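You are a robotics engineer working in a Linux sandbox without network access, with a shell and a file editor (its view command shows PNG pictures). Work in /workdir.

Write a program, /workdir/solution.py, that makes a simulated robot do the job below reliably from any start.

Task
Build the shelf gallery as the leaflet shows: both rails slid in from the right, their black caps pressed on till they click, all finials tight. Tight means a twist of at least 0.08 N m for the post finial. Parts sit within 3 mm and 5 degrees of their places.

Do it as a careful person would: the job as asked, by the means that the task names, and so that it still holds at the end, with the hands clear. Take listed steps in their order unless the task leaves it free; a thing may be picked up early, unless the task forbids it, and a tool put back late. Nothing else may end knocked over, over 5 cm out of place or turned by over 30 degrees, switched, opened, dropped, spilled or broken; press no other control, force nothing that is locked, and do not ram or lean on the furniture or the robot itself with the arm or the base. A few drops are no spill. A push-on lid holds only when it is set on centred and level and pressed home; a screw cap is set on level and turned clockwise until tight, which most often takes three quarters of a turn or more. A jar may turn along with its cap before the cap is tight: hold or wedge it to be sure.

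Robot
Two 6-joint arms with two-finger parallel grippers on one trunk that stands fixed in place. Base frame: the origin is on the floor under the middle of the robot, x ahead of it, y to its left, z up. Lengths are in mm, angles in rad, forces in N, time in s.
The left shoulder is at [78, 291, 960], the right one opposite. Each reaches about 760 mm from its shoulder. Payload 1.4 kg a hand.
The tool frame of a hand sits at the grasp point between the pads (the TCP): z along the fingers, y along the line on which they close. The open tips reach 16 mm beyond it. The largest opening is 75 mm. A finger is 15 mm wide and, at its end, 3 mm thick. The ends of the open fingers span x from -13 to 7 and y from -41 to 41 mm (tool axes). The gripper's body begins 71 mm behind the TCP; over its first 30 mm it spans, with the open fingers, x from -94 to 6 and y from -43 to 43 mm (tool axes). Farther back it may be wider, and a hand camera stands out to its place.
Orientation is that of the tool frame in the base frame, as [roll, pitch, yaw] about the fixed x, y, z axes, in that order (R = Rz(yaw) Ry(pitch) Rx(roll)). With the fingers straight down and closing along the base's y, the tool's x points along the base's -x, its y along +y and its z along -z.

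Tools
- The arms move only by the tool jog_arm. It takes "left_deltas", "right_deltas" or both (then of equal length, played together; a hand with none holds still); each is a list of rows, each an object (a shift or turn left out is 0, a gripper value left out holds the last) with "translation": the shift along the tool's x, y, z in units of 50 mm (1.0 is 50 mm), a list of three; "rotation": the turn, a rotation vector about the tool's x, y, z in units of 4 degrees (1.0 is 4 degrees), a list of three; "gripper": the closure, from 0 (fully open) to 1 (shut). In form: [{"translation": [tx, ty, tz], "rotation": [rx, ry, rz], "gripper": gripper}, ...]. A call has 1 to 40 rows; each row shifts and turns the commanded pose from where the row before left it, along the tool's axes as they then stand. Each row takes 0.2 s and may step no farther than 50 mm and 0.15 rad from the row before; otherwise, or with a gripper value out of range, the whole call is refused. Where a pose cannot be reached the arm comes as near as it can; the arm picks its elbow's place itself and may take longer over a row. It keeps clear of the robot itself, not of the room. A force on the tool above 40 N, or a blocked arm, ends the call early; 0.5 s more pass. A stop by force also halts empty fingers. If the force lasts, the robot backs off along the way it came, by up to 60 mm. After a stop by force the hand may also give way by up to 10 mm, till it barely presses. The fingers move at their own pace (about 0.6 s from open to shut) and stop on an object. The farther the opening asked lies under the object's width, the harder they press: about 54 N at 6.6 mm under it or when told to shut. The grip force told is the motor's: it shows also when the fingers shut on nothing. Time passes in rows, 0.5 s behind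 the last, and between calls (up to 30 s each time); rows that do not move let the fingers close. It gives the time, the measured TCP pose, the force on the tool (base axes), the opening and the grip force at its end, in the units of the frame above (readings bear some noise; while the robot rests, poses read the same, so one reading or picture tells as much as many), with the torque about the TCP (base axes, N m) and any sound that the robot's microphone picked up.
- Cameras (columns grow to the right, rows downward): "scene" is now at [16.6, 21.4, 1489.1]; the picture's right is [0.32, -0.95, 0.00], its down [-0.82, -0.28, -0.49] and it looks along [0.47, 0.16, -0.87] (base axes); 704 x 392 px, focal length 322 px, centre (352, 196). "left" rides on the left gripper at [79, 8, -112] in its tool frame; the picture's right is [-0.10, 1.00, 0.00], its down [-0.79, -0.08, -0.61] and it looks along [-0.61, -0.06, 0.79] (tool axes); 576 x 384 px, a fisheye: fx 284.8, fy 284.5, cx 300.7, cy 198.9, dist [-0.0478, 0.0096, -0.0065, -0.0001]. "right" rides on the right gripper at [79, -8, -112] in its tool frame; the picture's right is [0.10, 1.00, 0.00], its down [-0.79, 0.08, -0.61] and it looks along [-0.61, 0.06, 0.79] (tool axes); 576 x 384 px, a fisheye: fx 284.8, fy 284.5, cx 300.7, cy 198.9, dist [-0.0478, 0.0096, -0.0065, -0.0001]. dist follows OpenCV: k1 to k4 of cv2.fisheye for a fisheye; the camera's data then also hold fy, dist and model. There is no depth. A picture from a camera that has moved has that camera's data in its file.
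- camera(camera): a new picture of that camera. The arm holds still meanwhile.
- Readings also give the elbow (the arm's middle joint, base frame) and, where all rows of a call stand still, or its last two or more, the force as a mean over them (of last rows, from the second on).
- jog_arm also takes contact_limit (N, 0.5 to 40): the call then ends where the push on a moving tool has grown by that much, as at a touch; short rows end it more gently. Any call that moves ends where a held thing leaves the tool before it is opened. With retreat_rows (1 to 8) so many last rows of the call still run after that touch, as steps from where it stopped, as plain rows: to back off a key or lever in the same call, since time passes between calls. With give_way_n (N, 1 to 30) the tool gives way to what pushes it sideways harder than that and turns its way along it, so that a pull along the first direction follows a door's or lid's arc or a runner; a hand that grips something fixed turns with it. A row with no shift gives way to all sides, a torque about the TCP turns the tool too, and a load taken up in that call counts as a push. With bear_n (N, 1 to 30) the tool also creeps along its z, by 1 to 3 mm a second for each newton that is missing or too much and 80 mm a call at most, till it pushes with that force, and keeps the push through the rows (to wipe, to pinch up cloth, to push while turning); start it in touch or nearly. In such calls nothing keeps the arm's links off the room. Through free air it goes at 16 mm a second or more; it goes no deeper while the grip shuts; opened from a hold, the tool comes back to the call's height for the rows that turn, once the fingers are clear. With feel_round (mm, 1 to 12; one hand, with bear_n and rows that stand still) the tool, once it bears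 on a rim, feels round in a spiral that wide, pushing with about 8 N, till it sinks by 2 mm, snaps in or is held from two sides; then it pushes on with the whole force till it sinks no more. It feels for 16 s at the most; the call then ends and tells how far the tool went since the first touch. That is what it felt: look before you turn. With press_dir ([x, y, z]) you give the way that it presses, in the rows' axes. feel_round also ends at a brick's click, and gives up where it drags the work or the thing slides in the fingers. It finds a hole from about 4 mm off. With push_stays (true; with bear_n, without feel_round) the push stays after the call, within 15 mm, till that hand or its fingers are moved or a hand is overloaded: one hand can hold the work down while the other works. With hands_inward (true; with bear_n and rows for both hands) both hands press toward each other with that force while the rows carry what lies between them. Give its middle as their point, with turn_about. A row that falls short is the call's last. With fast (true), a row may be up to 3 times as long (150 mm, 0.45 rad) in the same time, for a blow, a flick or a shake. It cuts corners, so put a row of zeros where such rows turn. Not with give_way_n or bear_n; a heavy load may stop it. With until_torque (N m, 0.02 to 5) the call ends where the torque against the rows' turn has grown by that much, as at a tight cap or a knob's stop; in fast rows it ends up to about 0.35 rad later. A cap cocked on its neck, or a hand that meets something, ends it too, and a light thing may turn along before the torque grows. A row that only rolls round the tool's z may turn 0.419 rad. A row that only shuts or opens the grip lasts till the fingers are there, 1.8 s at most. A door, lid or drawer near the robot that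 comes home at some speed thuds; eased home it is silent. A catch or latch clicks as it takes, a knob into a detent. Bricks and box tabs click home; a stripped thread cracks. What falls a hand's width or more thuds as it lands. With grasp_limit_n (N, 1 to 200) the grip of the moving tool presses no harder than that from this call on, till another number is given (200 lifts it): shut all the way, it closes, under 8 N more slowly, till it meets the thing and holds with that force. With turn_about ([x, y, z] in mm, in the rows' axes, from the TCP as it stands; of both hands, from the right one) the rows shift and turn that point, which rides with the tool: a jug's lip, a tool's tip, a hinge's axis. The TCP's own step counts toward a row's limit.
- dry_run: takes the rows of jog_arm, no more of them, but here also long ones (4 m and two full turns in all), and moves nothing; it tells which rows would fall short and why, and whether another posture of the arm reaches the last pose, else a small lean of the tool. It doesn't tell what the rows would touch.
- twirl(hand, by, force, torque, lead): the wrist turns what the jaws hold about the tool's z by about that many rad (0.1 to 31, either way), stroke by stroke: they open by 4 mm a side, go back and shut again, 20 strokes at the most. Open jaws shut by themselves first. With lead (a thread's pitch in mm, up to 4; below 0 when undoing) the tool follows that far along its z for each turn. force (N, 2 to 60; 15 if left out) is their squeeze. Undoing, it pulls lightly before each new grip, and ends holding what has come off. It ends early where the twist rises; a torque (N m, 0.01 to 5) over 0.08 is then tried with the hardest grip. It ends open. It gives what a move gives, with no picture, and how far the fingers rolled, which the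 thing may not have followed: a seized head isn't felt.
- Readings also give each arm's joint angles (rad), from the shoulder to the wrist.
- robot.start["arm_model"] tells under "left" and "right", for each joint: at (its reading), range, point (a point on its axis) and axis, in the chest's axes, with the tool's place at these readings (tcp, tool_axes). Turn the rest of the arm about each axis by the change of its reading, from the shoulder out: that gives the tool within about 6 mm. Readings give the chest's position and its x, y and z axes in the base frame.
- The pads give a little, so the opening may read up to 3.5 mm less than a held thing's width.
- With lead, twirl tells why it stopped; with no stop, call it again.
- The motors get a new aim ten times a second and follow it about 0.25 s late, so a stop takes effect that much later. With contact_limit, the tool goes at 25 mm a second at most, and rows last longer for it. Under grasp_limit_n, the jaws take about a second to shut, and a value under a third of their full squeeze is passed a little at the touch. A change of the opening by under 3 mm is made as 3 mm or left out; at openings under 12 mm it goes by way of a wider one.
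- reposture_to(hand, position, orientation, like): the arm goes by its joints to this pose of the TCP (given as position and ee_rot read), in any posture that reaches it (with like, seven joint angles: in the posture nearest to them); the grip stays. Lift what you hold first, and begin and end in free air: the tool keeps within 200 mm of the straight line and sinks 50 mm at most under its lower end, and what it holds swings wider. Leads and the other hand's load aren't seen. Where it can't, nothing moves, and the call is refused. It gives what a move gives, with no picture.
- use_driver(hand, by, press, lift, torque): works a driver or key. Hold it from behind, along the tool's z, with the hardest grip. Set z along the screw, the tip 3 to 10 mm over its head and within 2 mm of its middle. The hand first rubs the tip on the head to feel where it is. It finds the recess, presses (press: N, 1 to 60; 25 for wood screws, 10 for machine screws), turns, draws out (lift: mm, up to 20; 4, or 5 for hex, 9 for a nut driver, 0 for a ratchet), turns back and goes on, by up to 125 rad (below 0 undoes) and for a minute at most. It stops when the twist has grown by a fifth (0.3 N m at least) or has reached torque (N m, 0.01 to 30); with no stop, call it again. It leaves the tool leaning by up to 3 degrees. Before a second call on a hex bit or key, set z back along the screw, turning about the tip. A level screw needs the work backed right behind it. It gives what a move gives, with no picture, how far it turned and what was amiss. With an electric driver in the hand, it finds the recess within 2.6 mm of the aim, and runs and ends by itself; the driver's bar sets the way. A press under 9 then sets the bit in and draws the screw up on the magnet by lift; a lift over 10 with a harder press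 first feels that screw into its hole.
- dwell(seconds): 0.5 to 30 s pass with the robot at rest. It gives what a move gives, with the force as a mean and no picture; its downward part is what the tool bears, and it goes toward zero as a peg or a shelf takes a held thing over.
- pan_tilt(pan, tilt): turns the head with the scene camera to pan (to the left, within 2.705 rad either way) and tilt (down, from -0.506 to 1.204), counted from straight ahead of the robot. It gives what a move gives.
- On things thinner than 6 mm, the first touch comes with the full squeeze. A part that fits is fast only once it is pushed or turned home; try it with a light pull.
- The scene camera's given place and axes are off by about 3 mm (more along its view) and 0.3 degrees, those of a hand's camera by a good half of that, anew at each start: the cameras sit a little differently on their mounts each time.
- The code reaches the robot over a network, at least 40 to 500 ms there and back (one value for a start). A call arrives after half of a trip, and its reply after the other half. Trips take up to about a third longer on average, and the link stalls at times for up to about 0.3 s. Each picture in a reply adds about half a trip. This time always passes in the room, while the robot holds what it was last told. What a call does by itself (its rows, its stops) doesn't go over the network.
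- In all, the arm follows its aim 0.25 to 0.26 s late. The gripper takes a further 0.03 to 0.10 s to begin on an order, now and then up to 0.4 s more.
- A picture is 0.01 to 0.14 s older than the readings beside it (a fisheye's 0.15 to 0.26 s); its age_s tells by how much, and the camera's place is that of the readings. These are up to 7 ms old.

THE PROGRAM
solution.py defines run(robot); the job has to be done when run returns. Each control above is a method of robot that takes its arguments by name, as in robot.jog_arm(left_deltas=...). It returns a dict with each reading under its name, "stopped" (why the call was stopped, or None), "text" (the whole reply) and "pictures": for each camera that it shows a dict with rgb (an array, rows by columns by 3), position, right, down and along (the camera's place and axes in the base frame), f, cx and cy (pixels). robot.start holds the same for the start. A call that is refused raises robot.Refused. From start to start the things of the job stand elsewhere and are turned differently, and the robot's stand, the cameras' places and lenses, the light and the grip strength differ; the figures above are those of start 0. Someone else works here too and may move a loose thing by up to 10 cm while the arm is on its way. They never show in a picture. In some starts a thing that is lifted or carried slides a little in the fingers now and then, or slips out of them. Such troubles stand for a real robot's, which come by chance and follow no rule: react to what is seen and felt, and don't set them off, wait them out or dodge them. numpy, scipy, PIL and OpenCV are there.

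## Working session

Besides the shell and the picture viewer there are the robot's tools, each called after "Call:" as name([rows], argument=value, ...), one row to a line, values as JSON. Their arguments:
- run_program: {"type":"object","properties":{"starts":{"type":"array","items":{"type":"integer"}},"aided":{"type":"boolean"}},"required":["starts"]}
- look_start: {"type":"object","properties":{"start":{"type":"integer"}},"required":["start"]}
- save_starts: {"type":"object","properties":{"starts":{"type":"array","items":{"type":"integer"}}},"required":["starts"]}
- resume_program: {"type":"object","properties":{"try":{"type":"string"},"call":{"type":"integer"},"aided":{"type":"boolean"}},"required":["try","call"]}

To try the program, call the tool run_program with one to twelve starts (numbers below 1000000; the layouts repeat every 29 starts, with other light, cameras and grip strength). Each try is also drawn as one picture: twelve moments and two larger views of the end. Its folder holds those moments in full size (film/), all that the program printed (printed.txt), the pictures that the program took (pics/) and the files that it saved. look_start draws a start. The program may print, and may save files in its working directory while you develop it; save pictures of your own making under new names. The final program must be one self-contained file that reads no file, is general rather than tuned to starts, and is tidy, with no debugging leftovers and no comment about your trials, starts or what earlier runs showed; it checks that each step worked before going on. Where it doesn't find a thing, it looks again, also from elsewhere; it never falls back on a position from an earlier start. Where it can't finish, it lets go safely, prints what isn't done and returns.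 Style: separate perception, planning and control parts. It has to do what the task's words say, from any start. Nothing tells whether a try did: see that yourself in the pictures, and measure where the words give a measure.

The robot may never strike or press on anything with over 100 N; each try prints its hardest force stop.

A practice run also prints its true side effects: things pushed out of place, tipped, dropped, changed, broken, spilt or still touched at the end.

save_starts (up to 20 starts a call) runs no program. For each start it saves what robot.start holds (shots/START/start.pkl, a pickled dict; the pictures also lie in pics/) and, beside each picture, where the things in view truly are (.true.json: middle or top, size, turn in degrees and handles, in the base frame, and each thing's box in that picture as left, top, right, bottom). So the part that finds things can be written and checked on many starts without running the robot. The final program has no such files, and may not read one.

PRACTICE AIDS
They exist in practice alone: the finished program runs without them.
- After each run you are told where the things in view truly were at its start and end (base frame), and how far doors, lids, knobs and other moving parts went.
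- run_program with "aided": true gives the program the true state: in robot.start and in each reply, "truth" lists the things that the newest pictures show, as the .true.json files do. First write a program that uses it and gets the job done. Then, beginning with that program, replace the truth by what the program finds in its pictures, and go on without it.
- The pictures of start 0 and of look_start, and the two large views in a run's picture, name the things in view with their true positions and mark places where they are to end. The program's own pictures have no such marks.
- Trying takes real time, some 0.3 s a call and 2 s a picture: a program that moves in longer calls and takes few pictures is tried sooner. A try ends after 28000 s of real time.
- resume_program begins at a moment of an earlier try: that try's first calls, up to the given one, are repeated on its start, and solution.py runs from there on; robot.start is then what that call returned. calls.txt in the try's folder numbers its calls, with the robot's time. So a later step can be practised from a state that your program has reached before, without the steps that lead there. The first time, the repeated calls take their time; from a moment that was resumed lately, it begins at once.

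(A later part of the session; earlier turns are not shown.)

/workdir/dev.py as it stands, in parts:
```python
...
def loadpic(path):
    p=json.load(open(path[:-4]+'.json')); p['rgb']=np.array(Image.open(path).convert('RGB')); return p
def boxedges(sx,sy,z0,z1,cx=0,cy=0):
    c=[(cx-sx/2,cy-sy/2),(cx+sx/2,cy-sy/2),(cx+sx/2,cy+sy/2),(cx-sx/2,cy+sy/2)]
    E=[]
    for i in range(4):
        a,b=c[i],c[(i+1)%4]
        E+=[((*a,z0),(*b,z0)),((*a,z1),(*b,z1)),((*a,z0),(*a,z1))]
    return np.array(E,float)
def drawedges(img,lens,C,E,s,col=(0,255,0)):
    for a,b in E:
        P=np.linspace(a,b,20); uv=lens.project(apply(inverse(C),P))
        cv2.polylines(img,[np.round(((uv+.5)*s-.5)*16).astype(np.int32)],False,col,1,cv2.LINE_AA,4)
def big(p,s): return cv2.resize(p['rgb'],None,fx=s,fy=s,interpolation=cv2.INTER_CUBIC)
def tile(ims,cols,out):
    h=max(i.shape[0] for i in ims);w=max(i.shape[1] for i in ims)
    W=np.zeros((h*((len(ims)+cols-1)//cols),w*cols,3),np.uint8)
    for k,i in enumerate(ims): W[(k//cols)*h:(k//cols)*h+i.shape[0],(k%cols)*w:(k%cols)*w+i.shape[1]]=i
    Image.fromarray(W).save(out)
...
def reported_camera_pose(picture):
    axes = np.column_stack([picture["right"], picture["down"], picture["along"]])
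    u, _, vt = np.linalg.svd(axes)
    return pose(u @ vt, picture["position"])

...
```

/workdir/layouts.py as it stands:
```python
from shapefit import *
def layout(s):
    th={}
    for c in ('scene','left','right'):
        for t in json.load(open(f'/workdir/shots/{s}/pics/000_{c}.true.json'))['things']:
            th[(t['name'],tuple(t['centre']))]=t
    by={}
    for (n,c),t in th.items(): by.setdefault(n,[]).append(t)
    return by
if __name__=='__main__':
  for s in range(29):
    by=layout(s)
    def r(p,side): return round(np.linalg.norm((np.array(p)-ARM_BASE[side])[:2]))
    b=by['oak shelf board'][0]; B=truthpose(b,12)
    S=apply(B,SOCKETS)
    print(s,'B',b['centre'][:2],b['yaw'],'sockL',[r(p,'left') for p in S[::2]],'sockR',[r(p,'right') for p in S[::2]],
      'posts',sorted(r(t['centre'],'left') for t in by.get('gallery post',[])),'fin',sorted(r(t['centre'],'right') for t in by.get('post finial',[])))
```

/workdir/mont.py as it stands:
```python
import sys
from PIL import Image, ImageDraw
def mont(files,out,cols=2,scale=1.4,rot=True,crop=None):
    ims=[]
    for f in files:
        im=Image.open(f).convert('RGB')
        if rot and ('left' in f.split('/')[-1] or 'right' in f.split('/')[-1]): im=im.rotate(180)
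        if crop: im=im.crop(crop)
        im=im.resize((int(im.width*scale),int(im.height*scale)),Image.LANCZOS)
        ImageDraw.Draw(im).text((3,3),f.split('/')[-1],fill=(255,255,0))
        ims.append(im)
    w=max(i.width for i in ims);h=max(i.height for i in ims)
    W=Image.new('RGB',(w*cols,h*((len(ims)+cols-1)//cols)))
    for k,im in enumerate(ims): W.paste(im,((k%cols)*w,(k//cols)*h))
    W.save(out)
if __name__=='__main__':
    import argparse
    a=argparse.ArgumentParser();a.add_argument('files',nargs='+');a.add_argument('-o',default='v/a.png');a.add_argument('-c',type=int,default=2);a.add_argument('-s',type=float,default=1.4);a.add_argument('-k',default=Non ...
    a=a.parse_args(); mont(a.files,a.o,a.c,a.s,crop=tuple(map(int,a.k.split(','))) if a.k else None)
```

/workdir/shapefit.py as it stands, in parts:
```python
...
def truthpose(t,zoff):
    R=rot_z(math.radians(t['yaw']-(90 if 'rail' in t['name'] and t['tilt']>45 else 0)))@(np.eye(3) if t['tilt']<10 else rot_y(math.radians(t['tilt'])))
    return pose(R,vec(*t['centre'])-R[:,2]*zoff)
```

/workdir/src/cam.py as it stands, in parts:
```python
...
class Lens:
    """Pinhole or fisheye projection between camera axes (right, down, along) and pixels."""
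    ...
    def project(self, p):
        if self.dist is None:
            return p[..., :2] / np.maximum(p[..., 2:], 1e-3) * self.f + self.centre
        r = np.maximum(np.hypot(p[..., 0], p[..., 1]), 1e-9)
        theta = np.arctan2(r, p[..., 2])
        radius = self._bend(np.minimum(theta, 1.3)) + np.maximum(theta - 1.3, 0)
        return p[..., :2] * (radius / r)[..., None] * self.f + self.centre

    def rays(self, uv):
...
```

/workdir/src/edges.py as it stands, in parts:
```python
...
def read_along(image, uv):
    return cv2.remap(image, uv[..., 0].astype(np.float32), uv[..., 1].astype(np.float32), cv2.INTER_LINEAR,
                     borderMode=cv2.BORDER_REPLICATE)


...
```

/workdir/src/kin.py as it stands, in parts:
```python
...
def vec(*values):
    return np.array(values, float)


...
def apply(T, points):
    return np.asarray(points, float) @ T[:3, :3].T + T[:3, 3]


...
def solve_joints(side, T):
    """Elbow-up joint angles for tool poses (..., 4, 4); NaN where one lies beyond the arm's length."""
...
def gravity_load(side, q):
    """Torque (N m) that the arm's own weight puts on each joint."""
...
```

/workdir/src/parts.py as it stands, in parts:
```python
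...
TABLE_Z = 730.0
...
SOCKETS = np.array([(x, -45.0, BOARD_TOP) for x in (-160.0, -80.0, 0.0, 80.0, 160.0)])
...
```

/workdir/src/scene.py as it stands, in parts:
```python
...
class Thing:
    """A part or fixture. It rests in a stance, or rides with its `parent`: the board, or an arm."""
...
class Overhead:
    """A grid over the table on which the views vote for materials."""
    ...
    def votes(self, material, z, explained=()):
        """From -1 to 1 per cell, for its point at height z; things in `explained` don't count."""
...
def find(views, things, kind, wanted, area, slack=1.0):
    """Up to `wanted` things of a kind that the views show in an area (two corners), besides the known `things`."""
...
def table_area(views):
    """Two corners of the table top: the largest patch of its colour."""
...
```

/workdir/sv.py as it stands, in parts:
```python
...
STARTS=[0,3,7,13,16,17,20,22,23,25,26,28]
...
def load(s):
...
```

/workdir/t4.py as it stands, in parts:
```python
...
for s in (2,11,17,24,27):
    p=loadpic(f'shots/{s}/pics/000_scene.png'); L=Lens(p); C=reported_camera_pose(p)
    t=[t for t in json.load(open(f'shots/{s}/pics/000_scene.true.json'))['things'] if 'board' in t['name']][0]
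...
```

View /workdir/start0/pics/000_scene.png

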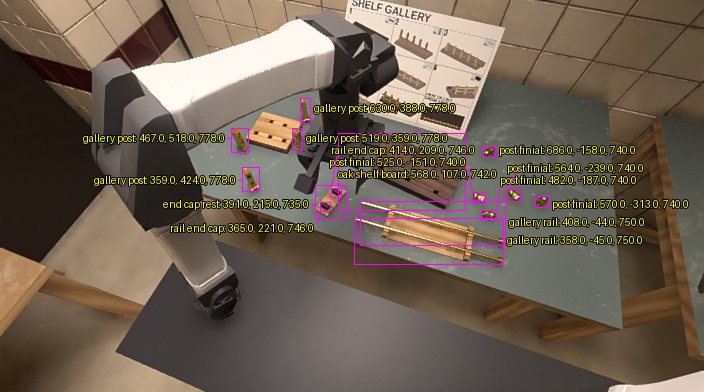

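```bash
cd /workdir && cat shapefit.py | head -30; cat > t20.py <<'E'
from layouts import *
for s in range(29):
    by=layout(s)
    b=by['oak shelf board'][0]; B=truthpose(b,12)
    S=apply(B,SOCKETS)
    f=lambda n:' '.join('%d,%d'%tuple(t['centre'][:2]) for t in by.get(n,[]))
    print(s,'B',b['centre'][:2],b['yaw'],'S',np.round(S[0,:2]),np.round(S[4,:2]),'|P',f('gallery post'),'|F',f('post finial'),'|R',f('gallery rail'),[t['yaw'] for t in by.get('gallery rail',[])],'|C',f('rail end cap'))
E
python t20.py; cat shots/0/pics/000_scene.true.json | head -c 1500
```

```text
from dev import *
from scipy.optimize import least_squares
from scipy.spatial import cKDTree
def prep(raw,side,gap=75):
    P=Picture(raw); Mi=inverse(CAMERA_MOUNT[side])
    m=paint(np.zeros(P.blocked.shape,'u1'),P.lens,[(s,Mi@T) for s,T in gripper_bodies(side,gap)])
    P.blocked=np.maximum(P.blocked,cv2.dilate(m,np.ones((13,13)))); return P
def campose(raw,side,P,B):
    Mi=inverse(CAMERA_MOUNT[side]); T=reported_camera_pose(raw)@Mi
    f=Fit([Sighting(P,BOARD,lambda x:Mi@inverse(T@twist(x))@B)],[15,15,15,.1,.1,.1],reaches=(30,20,10,5,3,2.5))
    return T@twist(f.x)@CAMERA_MOUNT[side],f
def shapefit(make,g0,views,iters=4,sig=None,reach=3,anchors=None):
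    """views: list of [Picture, T_cam_from_body, prior6]; all poses are refined too."""
    keys=list(g0); g=np.array([g0[k] for k in keys],float); sig=np.array([(sig or {}).get(k,3.) for k in keys]); ginit=g.copy()
    for it in range(iters):
        sh=make(**dict(zip(keys,g))); rowsA=[];rowsb=[]
        n=len(g)+6*len(views)
        shs=[make(**dict(zip(keys,g+0.1*np.eye(len(g))[k]))) for k in range(len(g))]
        for vi,v in enumerate(views):
            P,T=v[0],v[1]
            m=EdgeMatches(P,sh,T,[],reach if it<iters-2 else 2,2.0); m.weights=m.weights*((m.kinds==0) if sh.material=='black' else 1)
            tg,sup=m.pull(np.zeros(len(m.uv)),1.5); w=np.sqrt(m.weights*sup/(1+(tg/0.7)**2))
            J=np.zeros((len(tg),n)); eye=-T[:3,:3].T@T[:3,3]
            for k,s2 in enumerate(shs):
                pts,tan=s2.edge_samples(eye,0.2/285)[:2]
                d,i=cKDTree(pts).query(m.points)
                p2=pts[i]+tan[i]*np.einsum('ij,ij->i',m.points-pts[i],tan[i])[:,None]
                dv=np.einsum('ij,ij->i',P.lens.project(apply(T,p2))-m.uv,m.normals)/0.1
                J[:,k]=np.where(np.linalg.norm(p2-m.points,axis=1)<0.2,dv,0)
            for k in range(6): J[:,len(g)+6*vi+k]=m.moved(T@twist(np.eye(6)[k]*1e-3))/1e-3
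0 B [568.0, 107.0] -100.0 S [551. 272.] [496. -43.] |P 630,388 767,388 359,424 467,518 519,359 |F 482,-187 525,-151 564,-239 686,-158 570,-313 |R 358,-45 408,-44 [-179.0, -179.0] |C 365,221 414,209
1 B [526.0, 192.0] -79.0 S [451. 340.] [512.  26.] |P 374,391 349,336 255,207 354,452 270,470 |F 431,-90 483,-140 387,-192 589,-124 690,-74 |R 319,108 368,102 [174.0, 174.0] |C 266,392 315,397
2 B [496.0, 101.0] -88.0 S [445. 259.] [457. -60.] |P 627,537 315,470 681,294 614,240 372,545 |F 458,-147 410,-274 515,-266 619,-62 553,-326 |R 311,53 361,52 [178.0, 178.0] |C 328,363 377,352
3 B [509.0, 91.0] 108.0 S [601. -47.] [502. 257.] |P 470,643 674,308 589,554 530,552 659,465 |F 360,-185 348,-278 370,-336 463,-264 439,-304 |R 267,30 316,37 [-172.0, -172.0] |C 270,354 317,372
4 B [503.0, 129.0] -68.0 S [401. 260.] [521. -36.] |P 554,485 609,413 432,640 539,435 256,262 |F 488,-143 439,-254 506,-337 689,-80 604,-114 |R 271,28 321,26 [177.0, 177.0] |C 326,393 375,385
5 B [557.0, 171.0] 109.0 S [652.  34.] [547. 337.] |P 316,336 320,255 371,491 541,655 663,605 |F 514,-79 508,-197 374,-226 604,-123 722,-226 |R 323,-1 372,4 [-174.0, -174.0] |C 346,419 396,419
6 B [415.0, 81.0] -81.0 S [346. 232.] [396. -84.] |P 201,241 217,476 380,387 498,326 264,273 |F 308,-178 405,-266 423,-200 652,-156 607,-280 |R 210,24 260,23 [179.0, 179.0] |C 210,405 254,382
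7 B [479.0, 65.0] -83.0 S [415. 218.] [454. -99.] |P 239,232 571,388 327,203 634,495 502,363 |F 390,-232 323,-286 532,-393 565,-215 465,-228 |R 267,-32 317,-32 [180.0, 180.0] |C 265,293 315,294
8 B [443.0, 186.0] -88.0 S [392. 344.] [404.  25.] |P 546,429 581,283 344,618 566,355 314,330 |F 530,-54 533,-131 537,-246 713,-135 533,-194 |R 245,117 295,117 [180.0, 180.0] |C 294,503 340,520
9 B [535.0, 55.0] 82.0 S [ 557. -110.] [602. 207.] |P 490,293 365,512 743,321 393,364 400,244 |F 619,-223 554,-247 520,-343 658,-320 541,-410 |R 313,-35 363,-28 [-172.0, -172.0] |C 293,243 342,250
10 B [446.0, 73.0] -87.0 S [393. 230.] [409. -89.] |P 622,330 265,260 620,468 208,305 557,317 |F 409,-251 375,-213 344,-264 524,-195 606,-267 |R 224,35 274,36 [-180.0, -180.0] |C 299,323 349,320
11 B [598.0, 50.0] -88.0 S [547. 208.] [ 559. -111.] |P 500,307 555,295 451,434 460,247 382,427 |F 549,-239 552,-389 660,-444 611,-231 686,-233 |R 410,-49 460,-44 [-174.0, -174.0] |C 364,322 414,330
12 B [408.0, 150.0] -91.0 S [366. 311.] [360.  -9.] |P 243,520 603,344 348,604 266,326 203,328 |F 456,-142 418,-278 500,-365 693,-103 595,-129 |R 224,106 274,103 [176.0, 176.0] |C 219,440 269,433
13 B [566.0, 155.0] -91.0 S [524. 316.] [518.  -4.] |P 561,391 378,481 382,273 456,245 692,243 |F 683,-116 424,-212 520,-366 684,-179 768,-297 |R 343,46 393,47 [-180.0, -180.0] |C 399,335 448,344
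14 B [480.0, 5.0] -84.0 S [419. 159.] [ 452. -159.] |P 637,368 602,250 298,200 404,287 338,486 |F 502,-282 401,-255 457,-321 569,-245 578,-430 |R 253,-44 303,-49 [175.0, 175.0] |C 267,277 314,260
15 B [499.0, 213.0] -87.0 S [446. 370.] [462.  51.] |P 604,462 554,458 374,390 627,298 445,680 |F 503,-27 424,-118 501,-217 649,-84 652,-154 |R 314,133 364,128 [175.0, 175.0] |C 310,493 356,474
16 B [494.0, 9.0] -91.0 S [452. 170.] [ 446. -150.] |P 462,259 332,312 393,479 683,207 675,121 |F 429,-245 538,-270 375,-284 643,-163 671,-299 |R 322,3 371,-2 [174.0, 174.0] |C 296,229 345,240
17 B [537.0, 221.0] -102.0 S [526. 387.] [460.  74.] |P 665,574 368,340 604,513 333,625 313,501 |F 454,-30 556,-116 523,-197 584,-24 625,-171 |R 329,59 379,61 [-178.0, -178.0] |C 298,402 344,423
18 B [499.0, 145.0] 89.0 S [541. -16.] [547. 304.] |P 567,558 638,216 573,412 319,228 323,466 |F 630,-83 402,-312 499,-347 693,-148 579,-138 |R 317,-47 366,-55 [171.0, 171.0] |C 330,320 377,336
19 B [468.0, 3.0] -94.0 S [434. 166.] [ 412. -153.] |P 274,427 452,512 566,281 322,428 498,260 |F 412,-280 331,-283 430,-416 556,-238 699,-268 |R 245,-2 295,-1 [-179.0, -179.0] |C 289,336 339,339
20 B [552.0, 139.0] -88.0 S [501. 297.] [513. -22.] |P 466,606 306,254 417,496 428,331 675,343 |F 490,-133 539,-180 513,-327 646,-165 718,-252 |R 329,29 378,25 [175.0, 175.0] |C 359,440 409,441
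21 B [570.0, 116.0] -84.0 S [509. 270.] [542. -48.] |P 445,237 597,430 362,224 378,411 305,192 |F 454,-69 455,-234 562,-128 623,-203 469,-169 |R 342,-37 392,-38 [179.0, 179.0] |C 388,297 434,315
22 B [574.0, 31.0] 105.0 S [ 659. -112.] [576. 197.] |P 290,211 298,468 400,472 435,358 365,218 |F 432,-222 492,-265 603,-285 510,-213 472,-382 |R 313,-44 363,-47 [176.0, 176.0] |C 331,286 381,292
23 B [663.0, 77.0] -106.0 S [664. 243.] [576. -64.] |P 556,334 813,432 439,289 576,545 477,431 |F 450,-222 522,-204 501,-286 570,-270 581,-359 |R 426,33 474,21 [166.0, 166.0] |C 400,347 445,369
24 B [482.0, 73.0] -100.0 S [465. 238.] [410. -77.] |P 463,334 305,228 602,369 416,317 571,557 |F 504,-205 350,-295 600,-396 577,-258 666,-278 |R 274,-61 324,-64 [177.0, 177.0] |C 270,372 316,391
25 B [556.0, 264.0] 101.0 S [631. 116.] [570. 430.] |P 379,594 511,707 692,505 339,318 379,521 |F 489,-88 453,-143 489,-202 492,8 571,-40 |R 350,103 400,104 [-179.0, -179.0] |C 349,419 396,438
26 B [525.0, 183.0] -91.0 S [483. 344.] [477.  24.] |P 602,549 494,439 634,247 280,340 411,275 |F 483,-64 587,-188 440,-190 633,19 633,-120 |R 314,63 364,65 [-178.0, -178.0] |C 294,405 344,400
27 B [470.0, 150.0] -90.0 S [425. 310.] [425. -10.] |P 254,548 354,579 541,419 335,222 426,397 |F 504,-99 529,-228 451,-314 539,-156 583,-298 |R 266,11 316,7 [175.0, 175.0] |C 290,476 330,445
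28 B [511.0, 109.0] 92.0 S [562. -49.] [550. 270.] |P 552,608 341,250 625,342 290,220 313,484 |F 428,-170 578,-194 341,-288 649,-279 485,-347 |R 292,-44 342,-40 [-175.0, -175.0] |C 260,354 306,373
{"time_s": 0.0, "things": [{"name": "oak shelf board", "centre": [568.0, 107.0, 742.0], "size": [400.0, 140.0, 24.0], "yaw": -100.0, "tilt": 0, "foot_top_z": [730.0, 754.0], "box": [338, 133, 465, 210]}, {"name": "gallery post", "centre": [630.0, 388.0, 778.0], "size": [24.0, 24.0, 96.0], "yaw": 119.0, "tilt": 0, "foot_top_z": [730.0, 826.0], "box": [300, 98, 310, 123]}, {"name": "gallery post", "centre": [767.0, 388.0, 778.0], "size": [24.0, 24.0, 96.0], "yaw": -156.0, "tilt": 0, "foot_top_z": [730.0, 826.0]}, {"name": "gallery post", "centre": [359.0, 424.0, 778.0], "size": [24.0, 24.0, 96.0], "yaw": 55.0, "tilt": 0, "foot_top_z": [730.0, 826.0], "box": [242, 167, 259, 191]}, {"name": "gallery post", "centre": [467.0, 518.0, 778.0], "size": [24.0, 24.0, 96.0], "yaw": 90.0, "tilt": 0, "foot_top_z": [730.0, 826.0], "box": [231, 128, 248, 152]}, {"name": "gallery post", "centre": [519.0, 359.0, 778.0], "size": [24.0, 24.0, 96.0], "yaw": 173.0, "tilt": 0, "foot_top_z": [730.0, 826.0], "box": [292, 128, 302, 150]}, {"name": "gallery rail", "centre": [358.0, -45.0, 750.0], "size": [16.0, 16.0, 363.0], "yaw": -179.0, "tilt": 90, "foot_top_z": [741.0, 759.0], "box": [354, 218, 503, 264]}, {"name": "gallery rail", "centre": [408.0, -44.0, 750.0], "size": [16.0, 16.0, 363.0], "yaw": -179.0, "tilt": 90, "foot_top_z": [741.0, 759.0], "box": [360, 201, 505, 245]}, {"name": "post finial", "centre": [482.0, -187.0, 740.0], "size": [21.0, 21.0, 32.0], "yaw": -82.0, "tilt": 96, "foot_top_z"
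```

```bash
cd /workdir && cat > t21.py <<'E'
from sv import *
import time
ims=[]
W={}
for s in STARTS:
    M,V,B,E,by,_=load(s); things=[Thing(BOARD,B)]; area=table_area(V)
    for kind in (HOLDER,RAIL_REST,CAP_REST,RAIL,POST,FINIAL,CAP): things+=find(V,things,kind,kind.count,area)
    W[s]=dict(x={k:m.x for k,m in M.items()},mount={k:m.mount for k,m in M.items()},things=[(t.kind.name,t.pose,t.stance.name if t.stance else None) for t in things],area=area)
    O=Overhead(V,(100,-750),(1100,900),6.0)
    vt=O.votes('table',TABLE_Z,[(t.shape,t.pose) for t in things])
    acc=np.zeros(vt.shape+(3,)); Wt=np.zeros(vt.shape); P=np.dstack([O.xy,np.full(vt.shape,730.)])
    for v in V:
        c=apply(v.from_base,P); uv=v.lens.project(c); ok=(read_along(v.picture.blocked,uv)<.01)&(uv>0).all(-1)&(uv<vec(575,383)).all(-1)&(c[...,2]>0)
        w=ok*(200/np.linalg.norm(c,axis=-1))**8; acc+=w[...,None]*read_along(v.picture.rgb,uv); Wt+=w
    a=np.clip(acc/np.maximum(Wt,1e-12)[...,None]*1.2,0,255).astype('u1')
    b=np.dstack([(vt*127+128).astype('u1')]*3)
    ims.append(np.hstack([a[::-1,::-1],b[::-1,::-1]]))
pickle.dump(W,open('worlds.pkl','wb'))
tile(ims,3,'v/a.png')
E
time python t21.py
```

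```text
real	2m16.949s
user	2m12.151s
sys	0m2.786s
```

View /workdir/v/a.png

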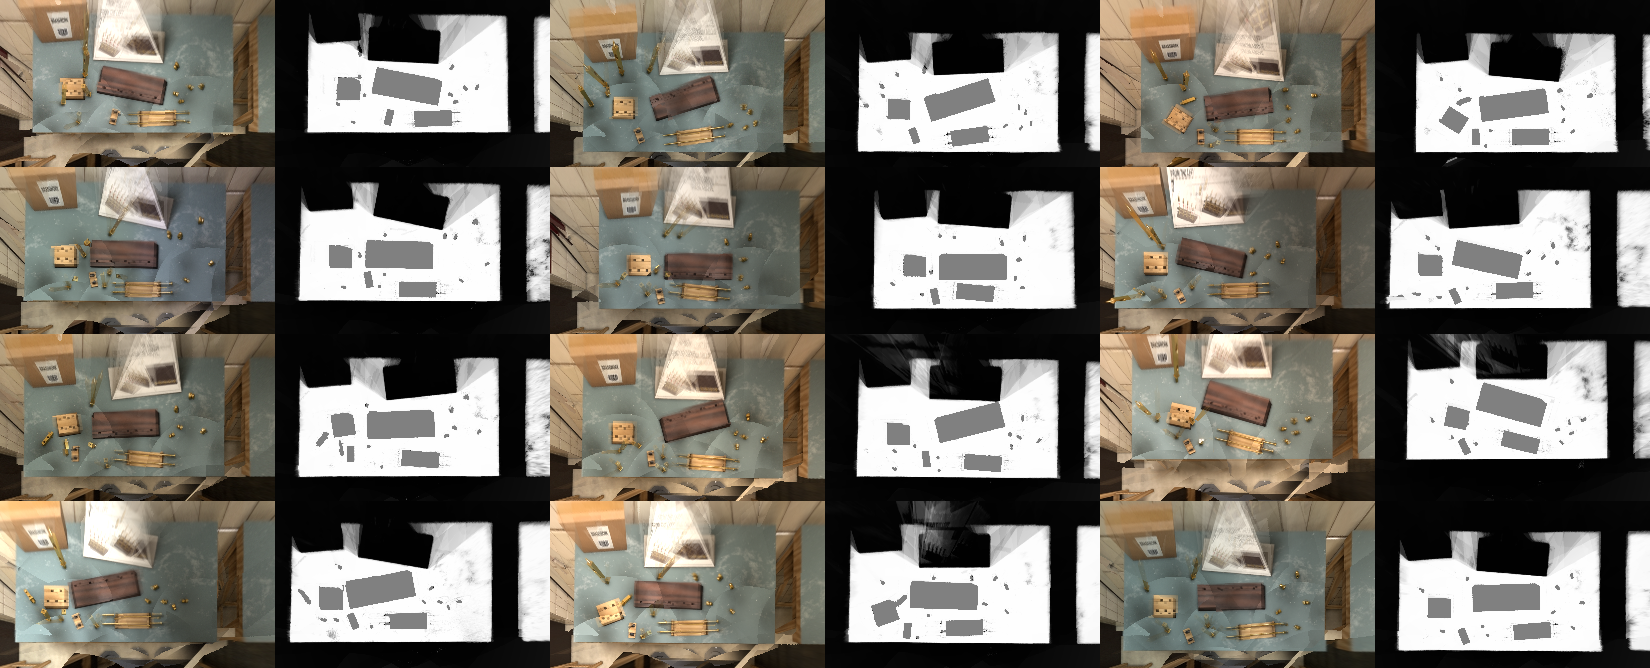

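```bash
cd /workdir && ls runs/009_start0/film | head -20; python mont.py runs/009_start0/film/$(ls runs/009_start0/film | sed -n 3p) shots/16/pics/000_scene.png shots/28/pics/000_scene.png shots/6/pics/000_scene.png -c 2 -s 1.1; cat shots/16/pics/000_scene.json shots/28/pics/000_scene.json
```

```text
00_0s.png
01_5s.png
02_12s.png
03_19s.png
04_27s.png
05_34s.png
06_42s.png
07_49s.png
08_57s.png
09_66s.png
10_74s.png
11_75s.png
{"position": [-135.8, -488.6, 2104.9], "right": [0.6425, -0.7663, 0.0], "down": [-0.6631, -0.556, -0.5013], "along": [0.3841, 0.3221, -0.8653], "f": 538.5, "cx": 352.0, "cy": 196.0, "age_s": 0.026}{"position": [-1201.9, -1080.7, 1924.9], "right": [0.5628, -0.8266, 0.0], "down": [-0.3918, -0.2668, -0.8806], "along": [0.7278, 0.4956, -0.4739], "f": 538.5, "cx": 352.0, "cy": 196.0, "age_s": 0.019}
```

View /workdir/v/a.png

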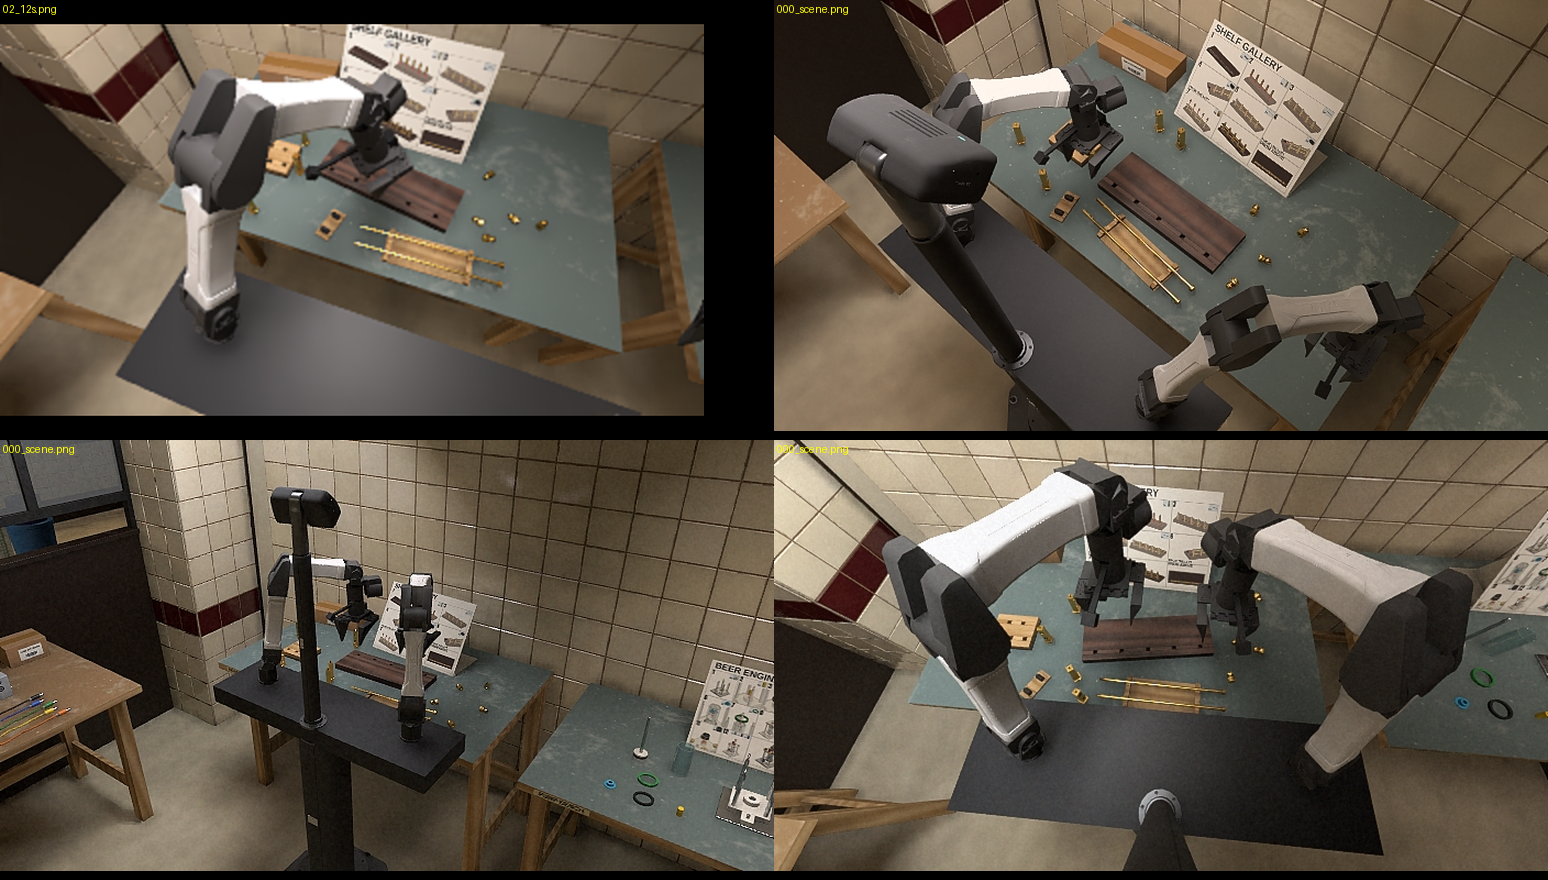

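```bash
cd /workdir && cat > t22.py <<'E'
from dev import *
def ray(s,u,v,off):
    p=loadpic(f'shots/{s}/pics/000_scene.png'); C=reported_camera_pose(p); d=C[:3,:3]@Lens(p).rays(vec((u-off[0])/1.1,(v-off[1])/1.1)); return C[:3,3],d
def tri(*R):
    A=sum(np.eye(3)-np.outer(d,d) for o,d in R); b=sum((np.eye(3)-np.outer(d,d))@o for o,d in R); return np.linalg.solve(A,b)
o16,o28,o6=(774,0),(0,440),(774,440)
print('FR',tri(ray(28,465,735,o28),ray(6,1332,724,o6),ray(16,1232,412,o16)))
print('BL',tri(ray(28,215,686,o28),ray(6,950,808,o6),ray(16,880,245,o16)))
P=tri(ray(28,427,777,o28),ray(6,1383,854,o6)); print('BR',P)
o,d=ray(28,427,795,o28); print('bottom',o+d*np.linalg.norm(P[:2]-o[:2])/np.linalg.norm(d[:2]))
o,d=ray(6,985,698,o6); print('FL',o+d*(P[2]-o[2])/d[2])
E
python t22.py
```

```text
FR [ 176.065 -425.881  815.928]
BL [-70.366 433.521 845.898]
BR [ -78.789 -445.922  846.482]
bottom [ -75.607 -451.587  784.613]
FL [160.657 452.268 846.482]
```

```bash
cd /workdir && cat > t22.py <<'E'
from dev import *
ims=[]
for s in (28,16,6,0):
    p=loadpic(f'shots/{s}/pics/000_scene.png'); C=reported_camera_pose(p); im=big(p,1.3); im=np.clip(im*1.5,0,255).astype('u1')
    drawedges(im,Lens(p),C,boxedges(240,900,785,845,40,0),1.3,(0,255,0))
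    drawedges(im,Lens(p),C,boxedges(220,840,835,893,35,0),1.3,(255,0,0))
    ims.append(im)
tile(ims,2,'v/a.png')
E
python t22.py
```

```text
(no output)
```

View /workdir/v/a.png

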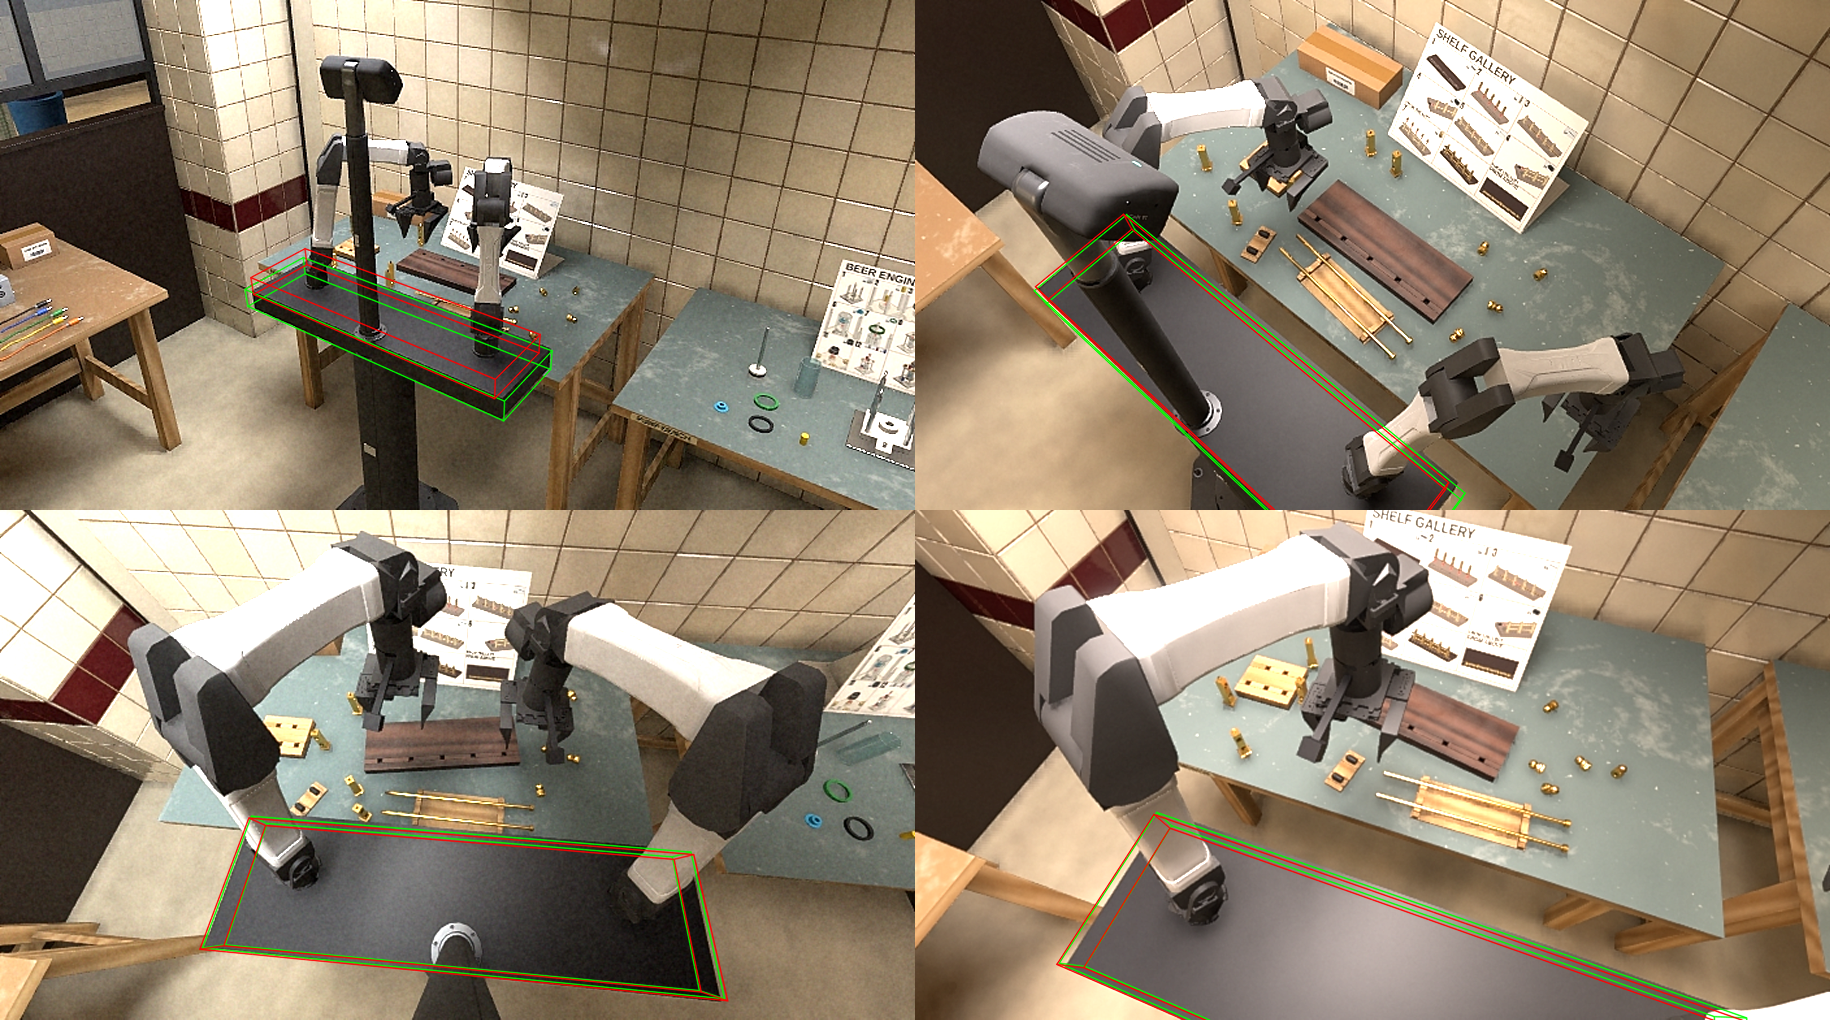

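```bash
cd /workdir
cat > t23.py <<'E'
from sv import *
R={}
for s in STARTS:
    L=pickle.load(open(f'runs/009_start{s}/survey.pkl','rb'))
    for sd in ('left','right'):
        E=[e for e in L if e['side']==sd]; qa=np.array([solve_joints(sd,e['aim']) for e in E]); q=np.array([e['q'] for e in E])
        ld=np.array([gravity_load(sd,x) for x in q])
        R[s,sd]=(np.degrees(q-qa)[1:],np.sign(np.diff(qa,axis=0)),ld[1:])
for j in range(6):
    out=[]
    for k,(e,d,l) in R.items():
        A=np.column_stack([d[:,j],l[:,j]]); c=np.linalg.lstsq(A,e[:,j],rcond=None)[0]; out.append([*c,np.std(e[:,j]-A@c)*1.15,np.sqrt((e[:,j]**2).mean())])
    out=np.array(out); print(j,'dir,load,res,raw mean',out.mean(0),'sd',out.std(0))
print(R[0,'left'][0],R[0,'left'][1],R[0,'left'][2])
E
python t23.py; sed -n 1,12p runs/008_start1/calls.txt | cut -c1-400
```

```text
0 dir,load,res,raw mean [-0.105  0.     0.125  0.166] sd [0.054 0.    0.048 0.051]
1 dir,load,res,raw mean [-0.262  0.001  0.156  0.314] sd [0.074 0.011 0.049 0.054]
2 dir,load,res,raw mean [-0.114 -0.003  0.255  0.304] sd [0.098 0.028 0.077 0.069]
3 dir,load,res,raw mean [-0.105  0.025  0.212  0.264] sd [0.116 0.287 0.067 0.069]
4 dir,load,res,raw mean [-0.166  0.299  0.134  0.238] sd [0.087 0.709 0.03  0.041]
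5 dir,load,res,raw mean [-0.159 34.455  0.156  0.238] sd [  0.083 178.253   0.045   0.068]
[[-0.256 -0.565  0.602 -0.299 -0.192 -0.138]
 [-0.241 -0.002 -0.008  0.226 -0.383 -0.296]
 [-0.024 -0.057 -0.481  0.544 -0.316  0.019]
 [-0.261  0.477 -0.22   0.181  0.223  0.183]
 [-0.18   0.249 -0.417  0.093 -0.042  0.101]
 [-0.208  0.398  0.119 -0.194 -0.434 -0.163]
 [-0.424  0.702 -0.558  0.013 -0.031 -0.149]
 [ 0.242  0.082  0.12  -0.244  0.243  0.031]] [[-1.  1. -1.  1.  1. -1.]
 [ 1.  1. -1. -1.  1.  1.]
 [ 1.  1. -1. -1.  1.  1.]
 [ 1. -1.  1. -1. -1. -1.]
 [-1. -1. -1.  1. -1. -1.]
 [ 1. -1.  1. -1.  1.  1.]
 [ 1. -1.  1.  1. -1. -1.]
 [-1. -1.  1. -1. -1.  1.]] [[ 0.     7.399  4.572 -0.087 -0.044 -0.   ]
 [ 0.     8.722  5.094  0.419 -0.055 -0.   ]
 [ 0.     9.642  5.259  0.537 -0.283 -0.   ]
 [ 0.     9.907  5.645  1.083 -0.064  0.   ]
 [ 0.     9.172  4.987  0.252  0.051 -0.   ]
 [ 0.     8.551  5.323  0.706 -0.065 -0.   ]
 [ 0.     6.739  4.494 -0.112 -0.01  -0.   ]
 [ 0.     4.275  4.42  -0.111  0.012  0.001]]
1 2.5 s jog_arm
2 3.3 s jog_arm
3 4.2 s jog_arm
4 5.1 s jog_arm
5 5.9 s jog_arm
6 6.9 s jog_arm
7 7.8 s jog_arm
8 8.8 s jog_arm
9 9.7 s jog_arm
10 10.6 s jog_arm
11 11.4 s jog_arm
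12 12.3 s jog_arm
```

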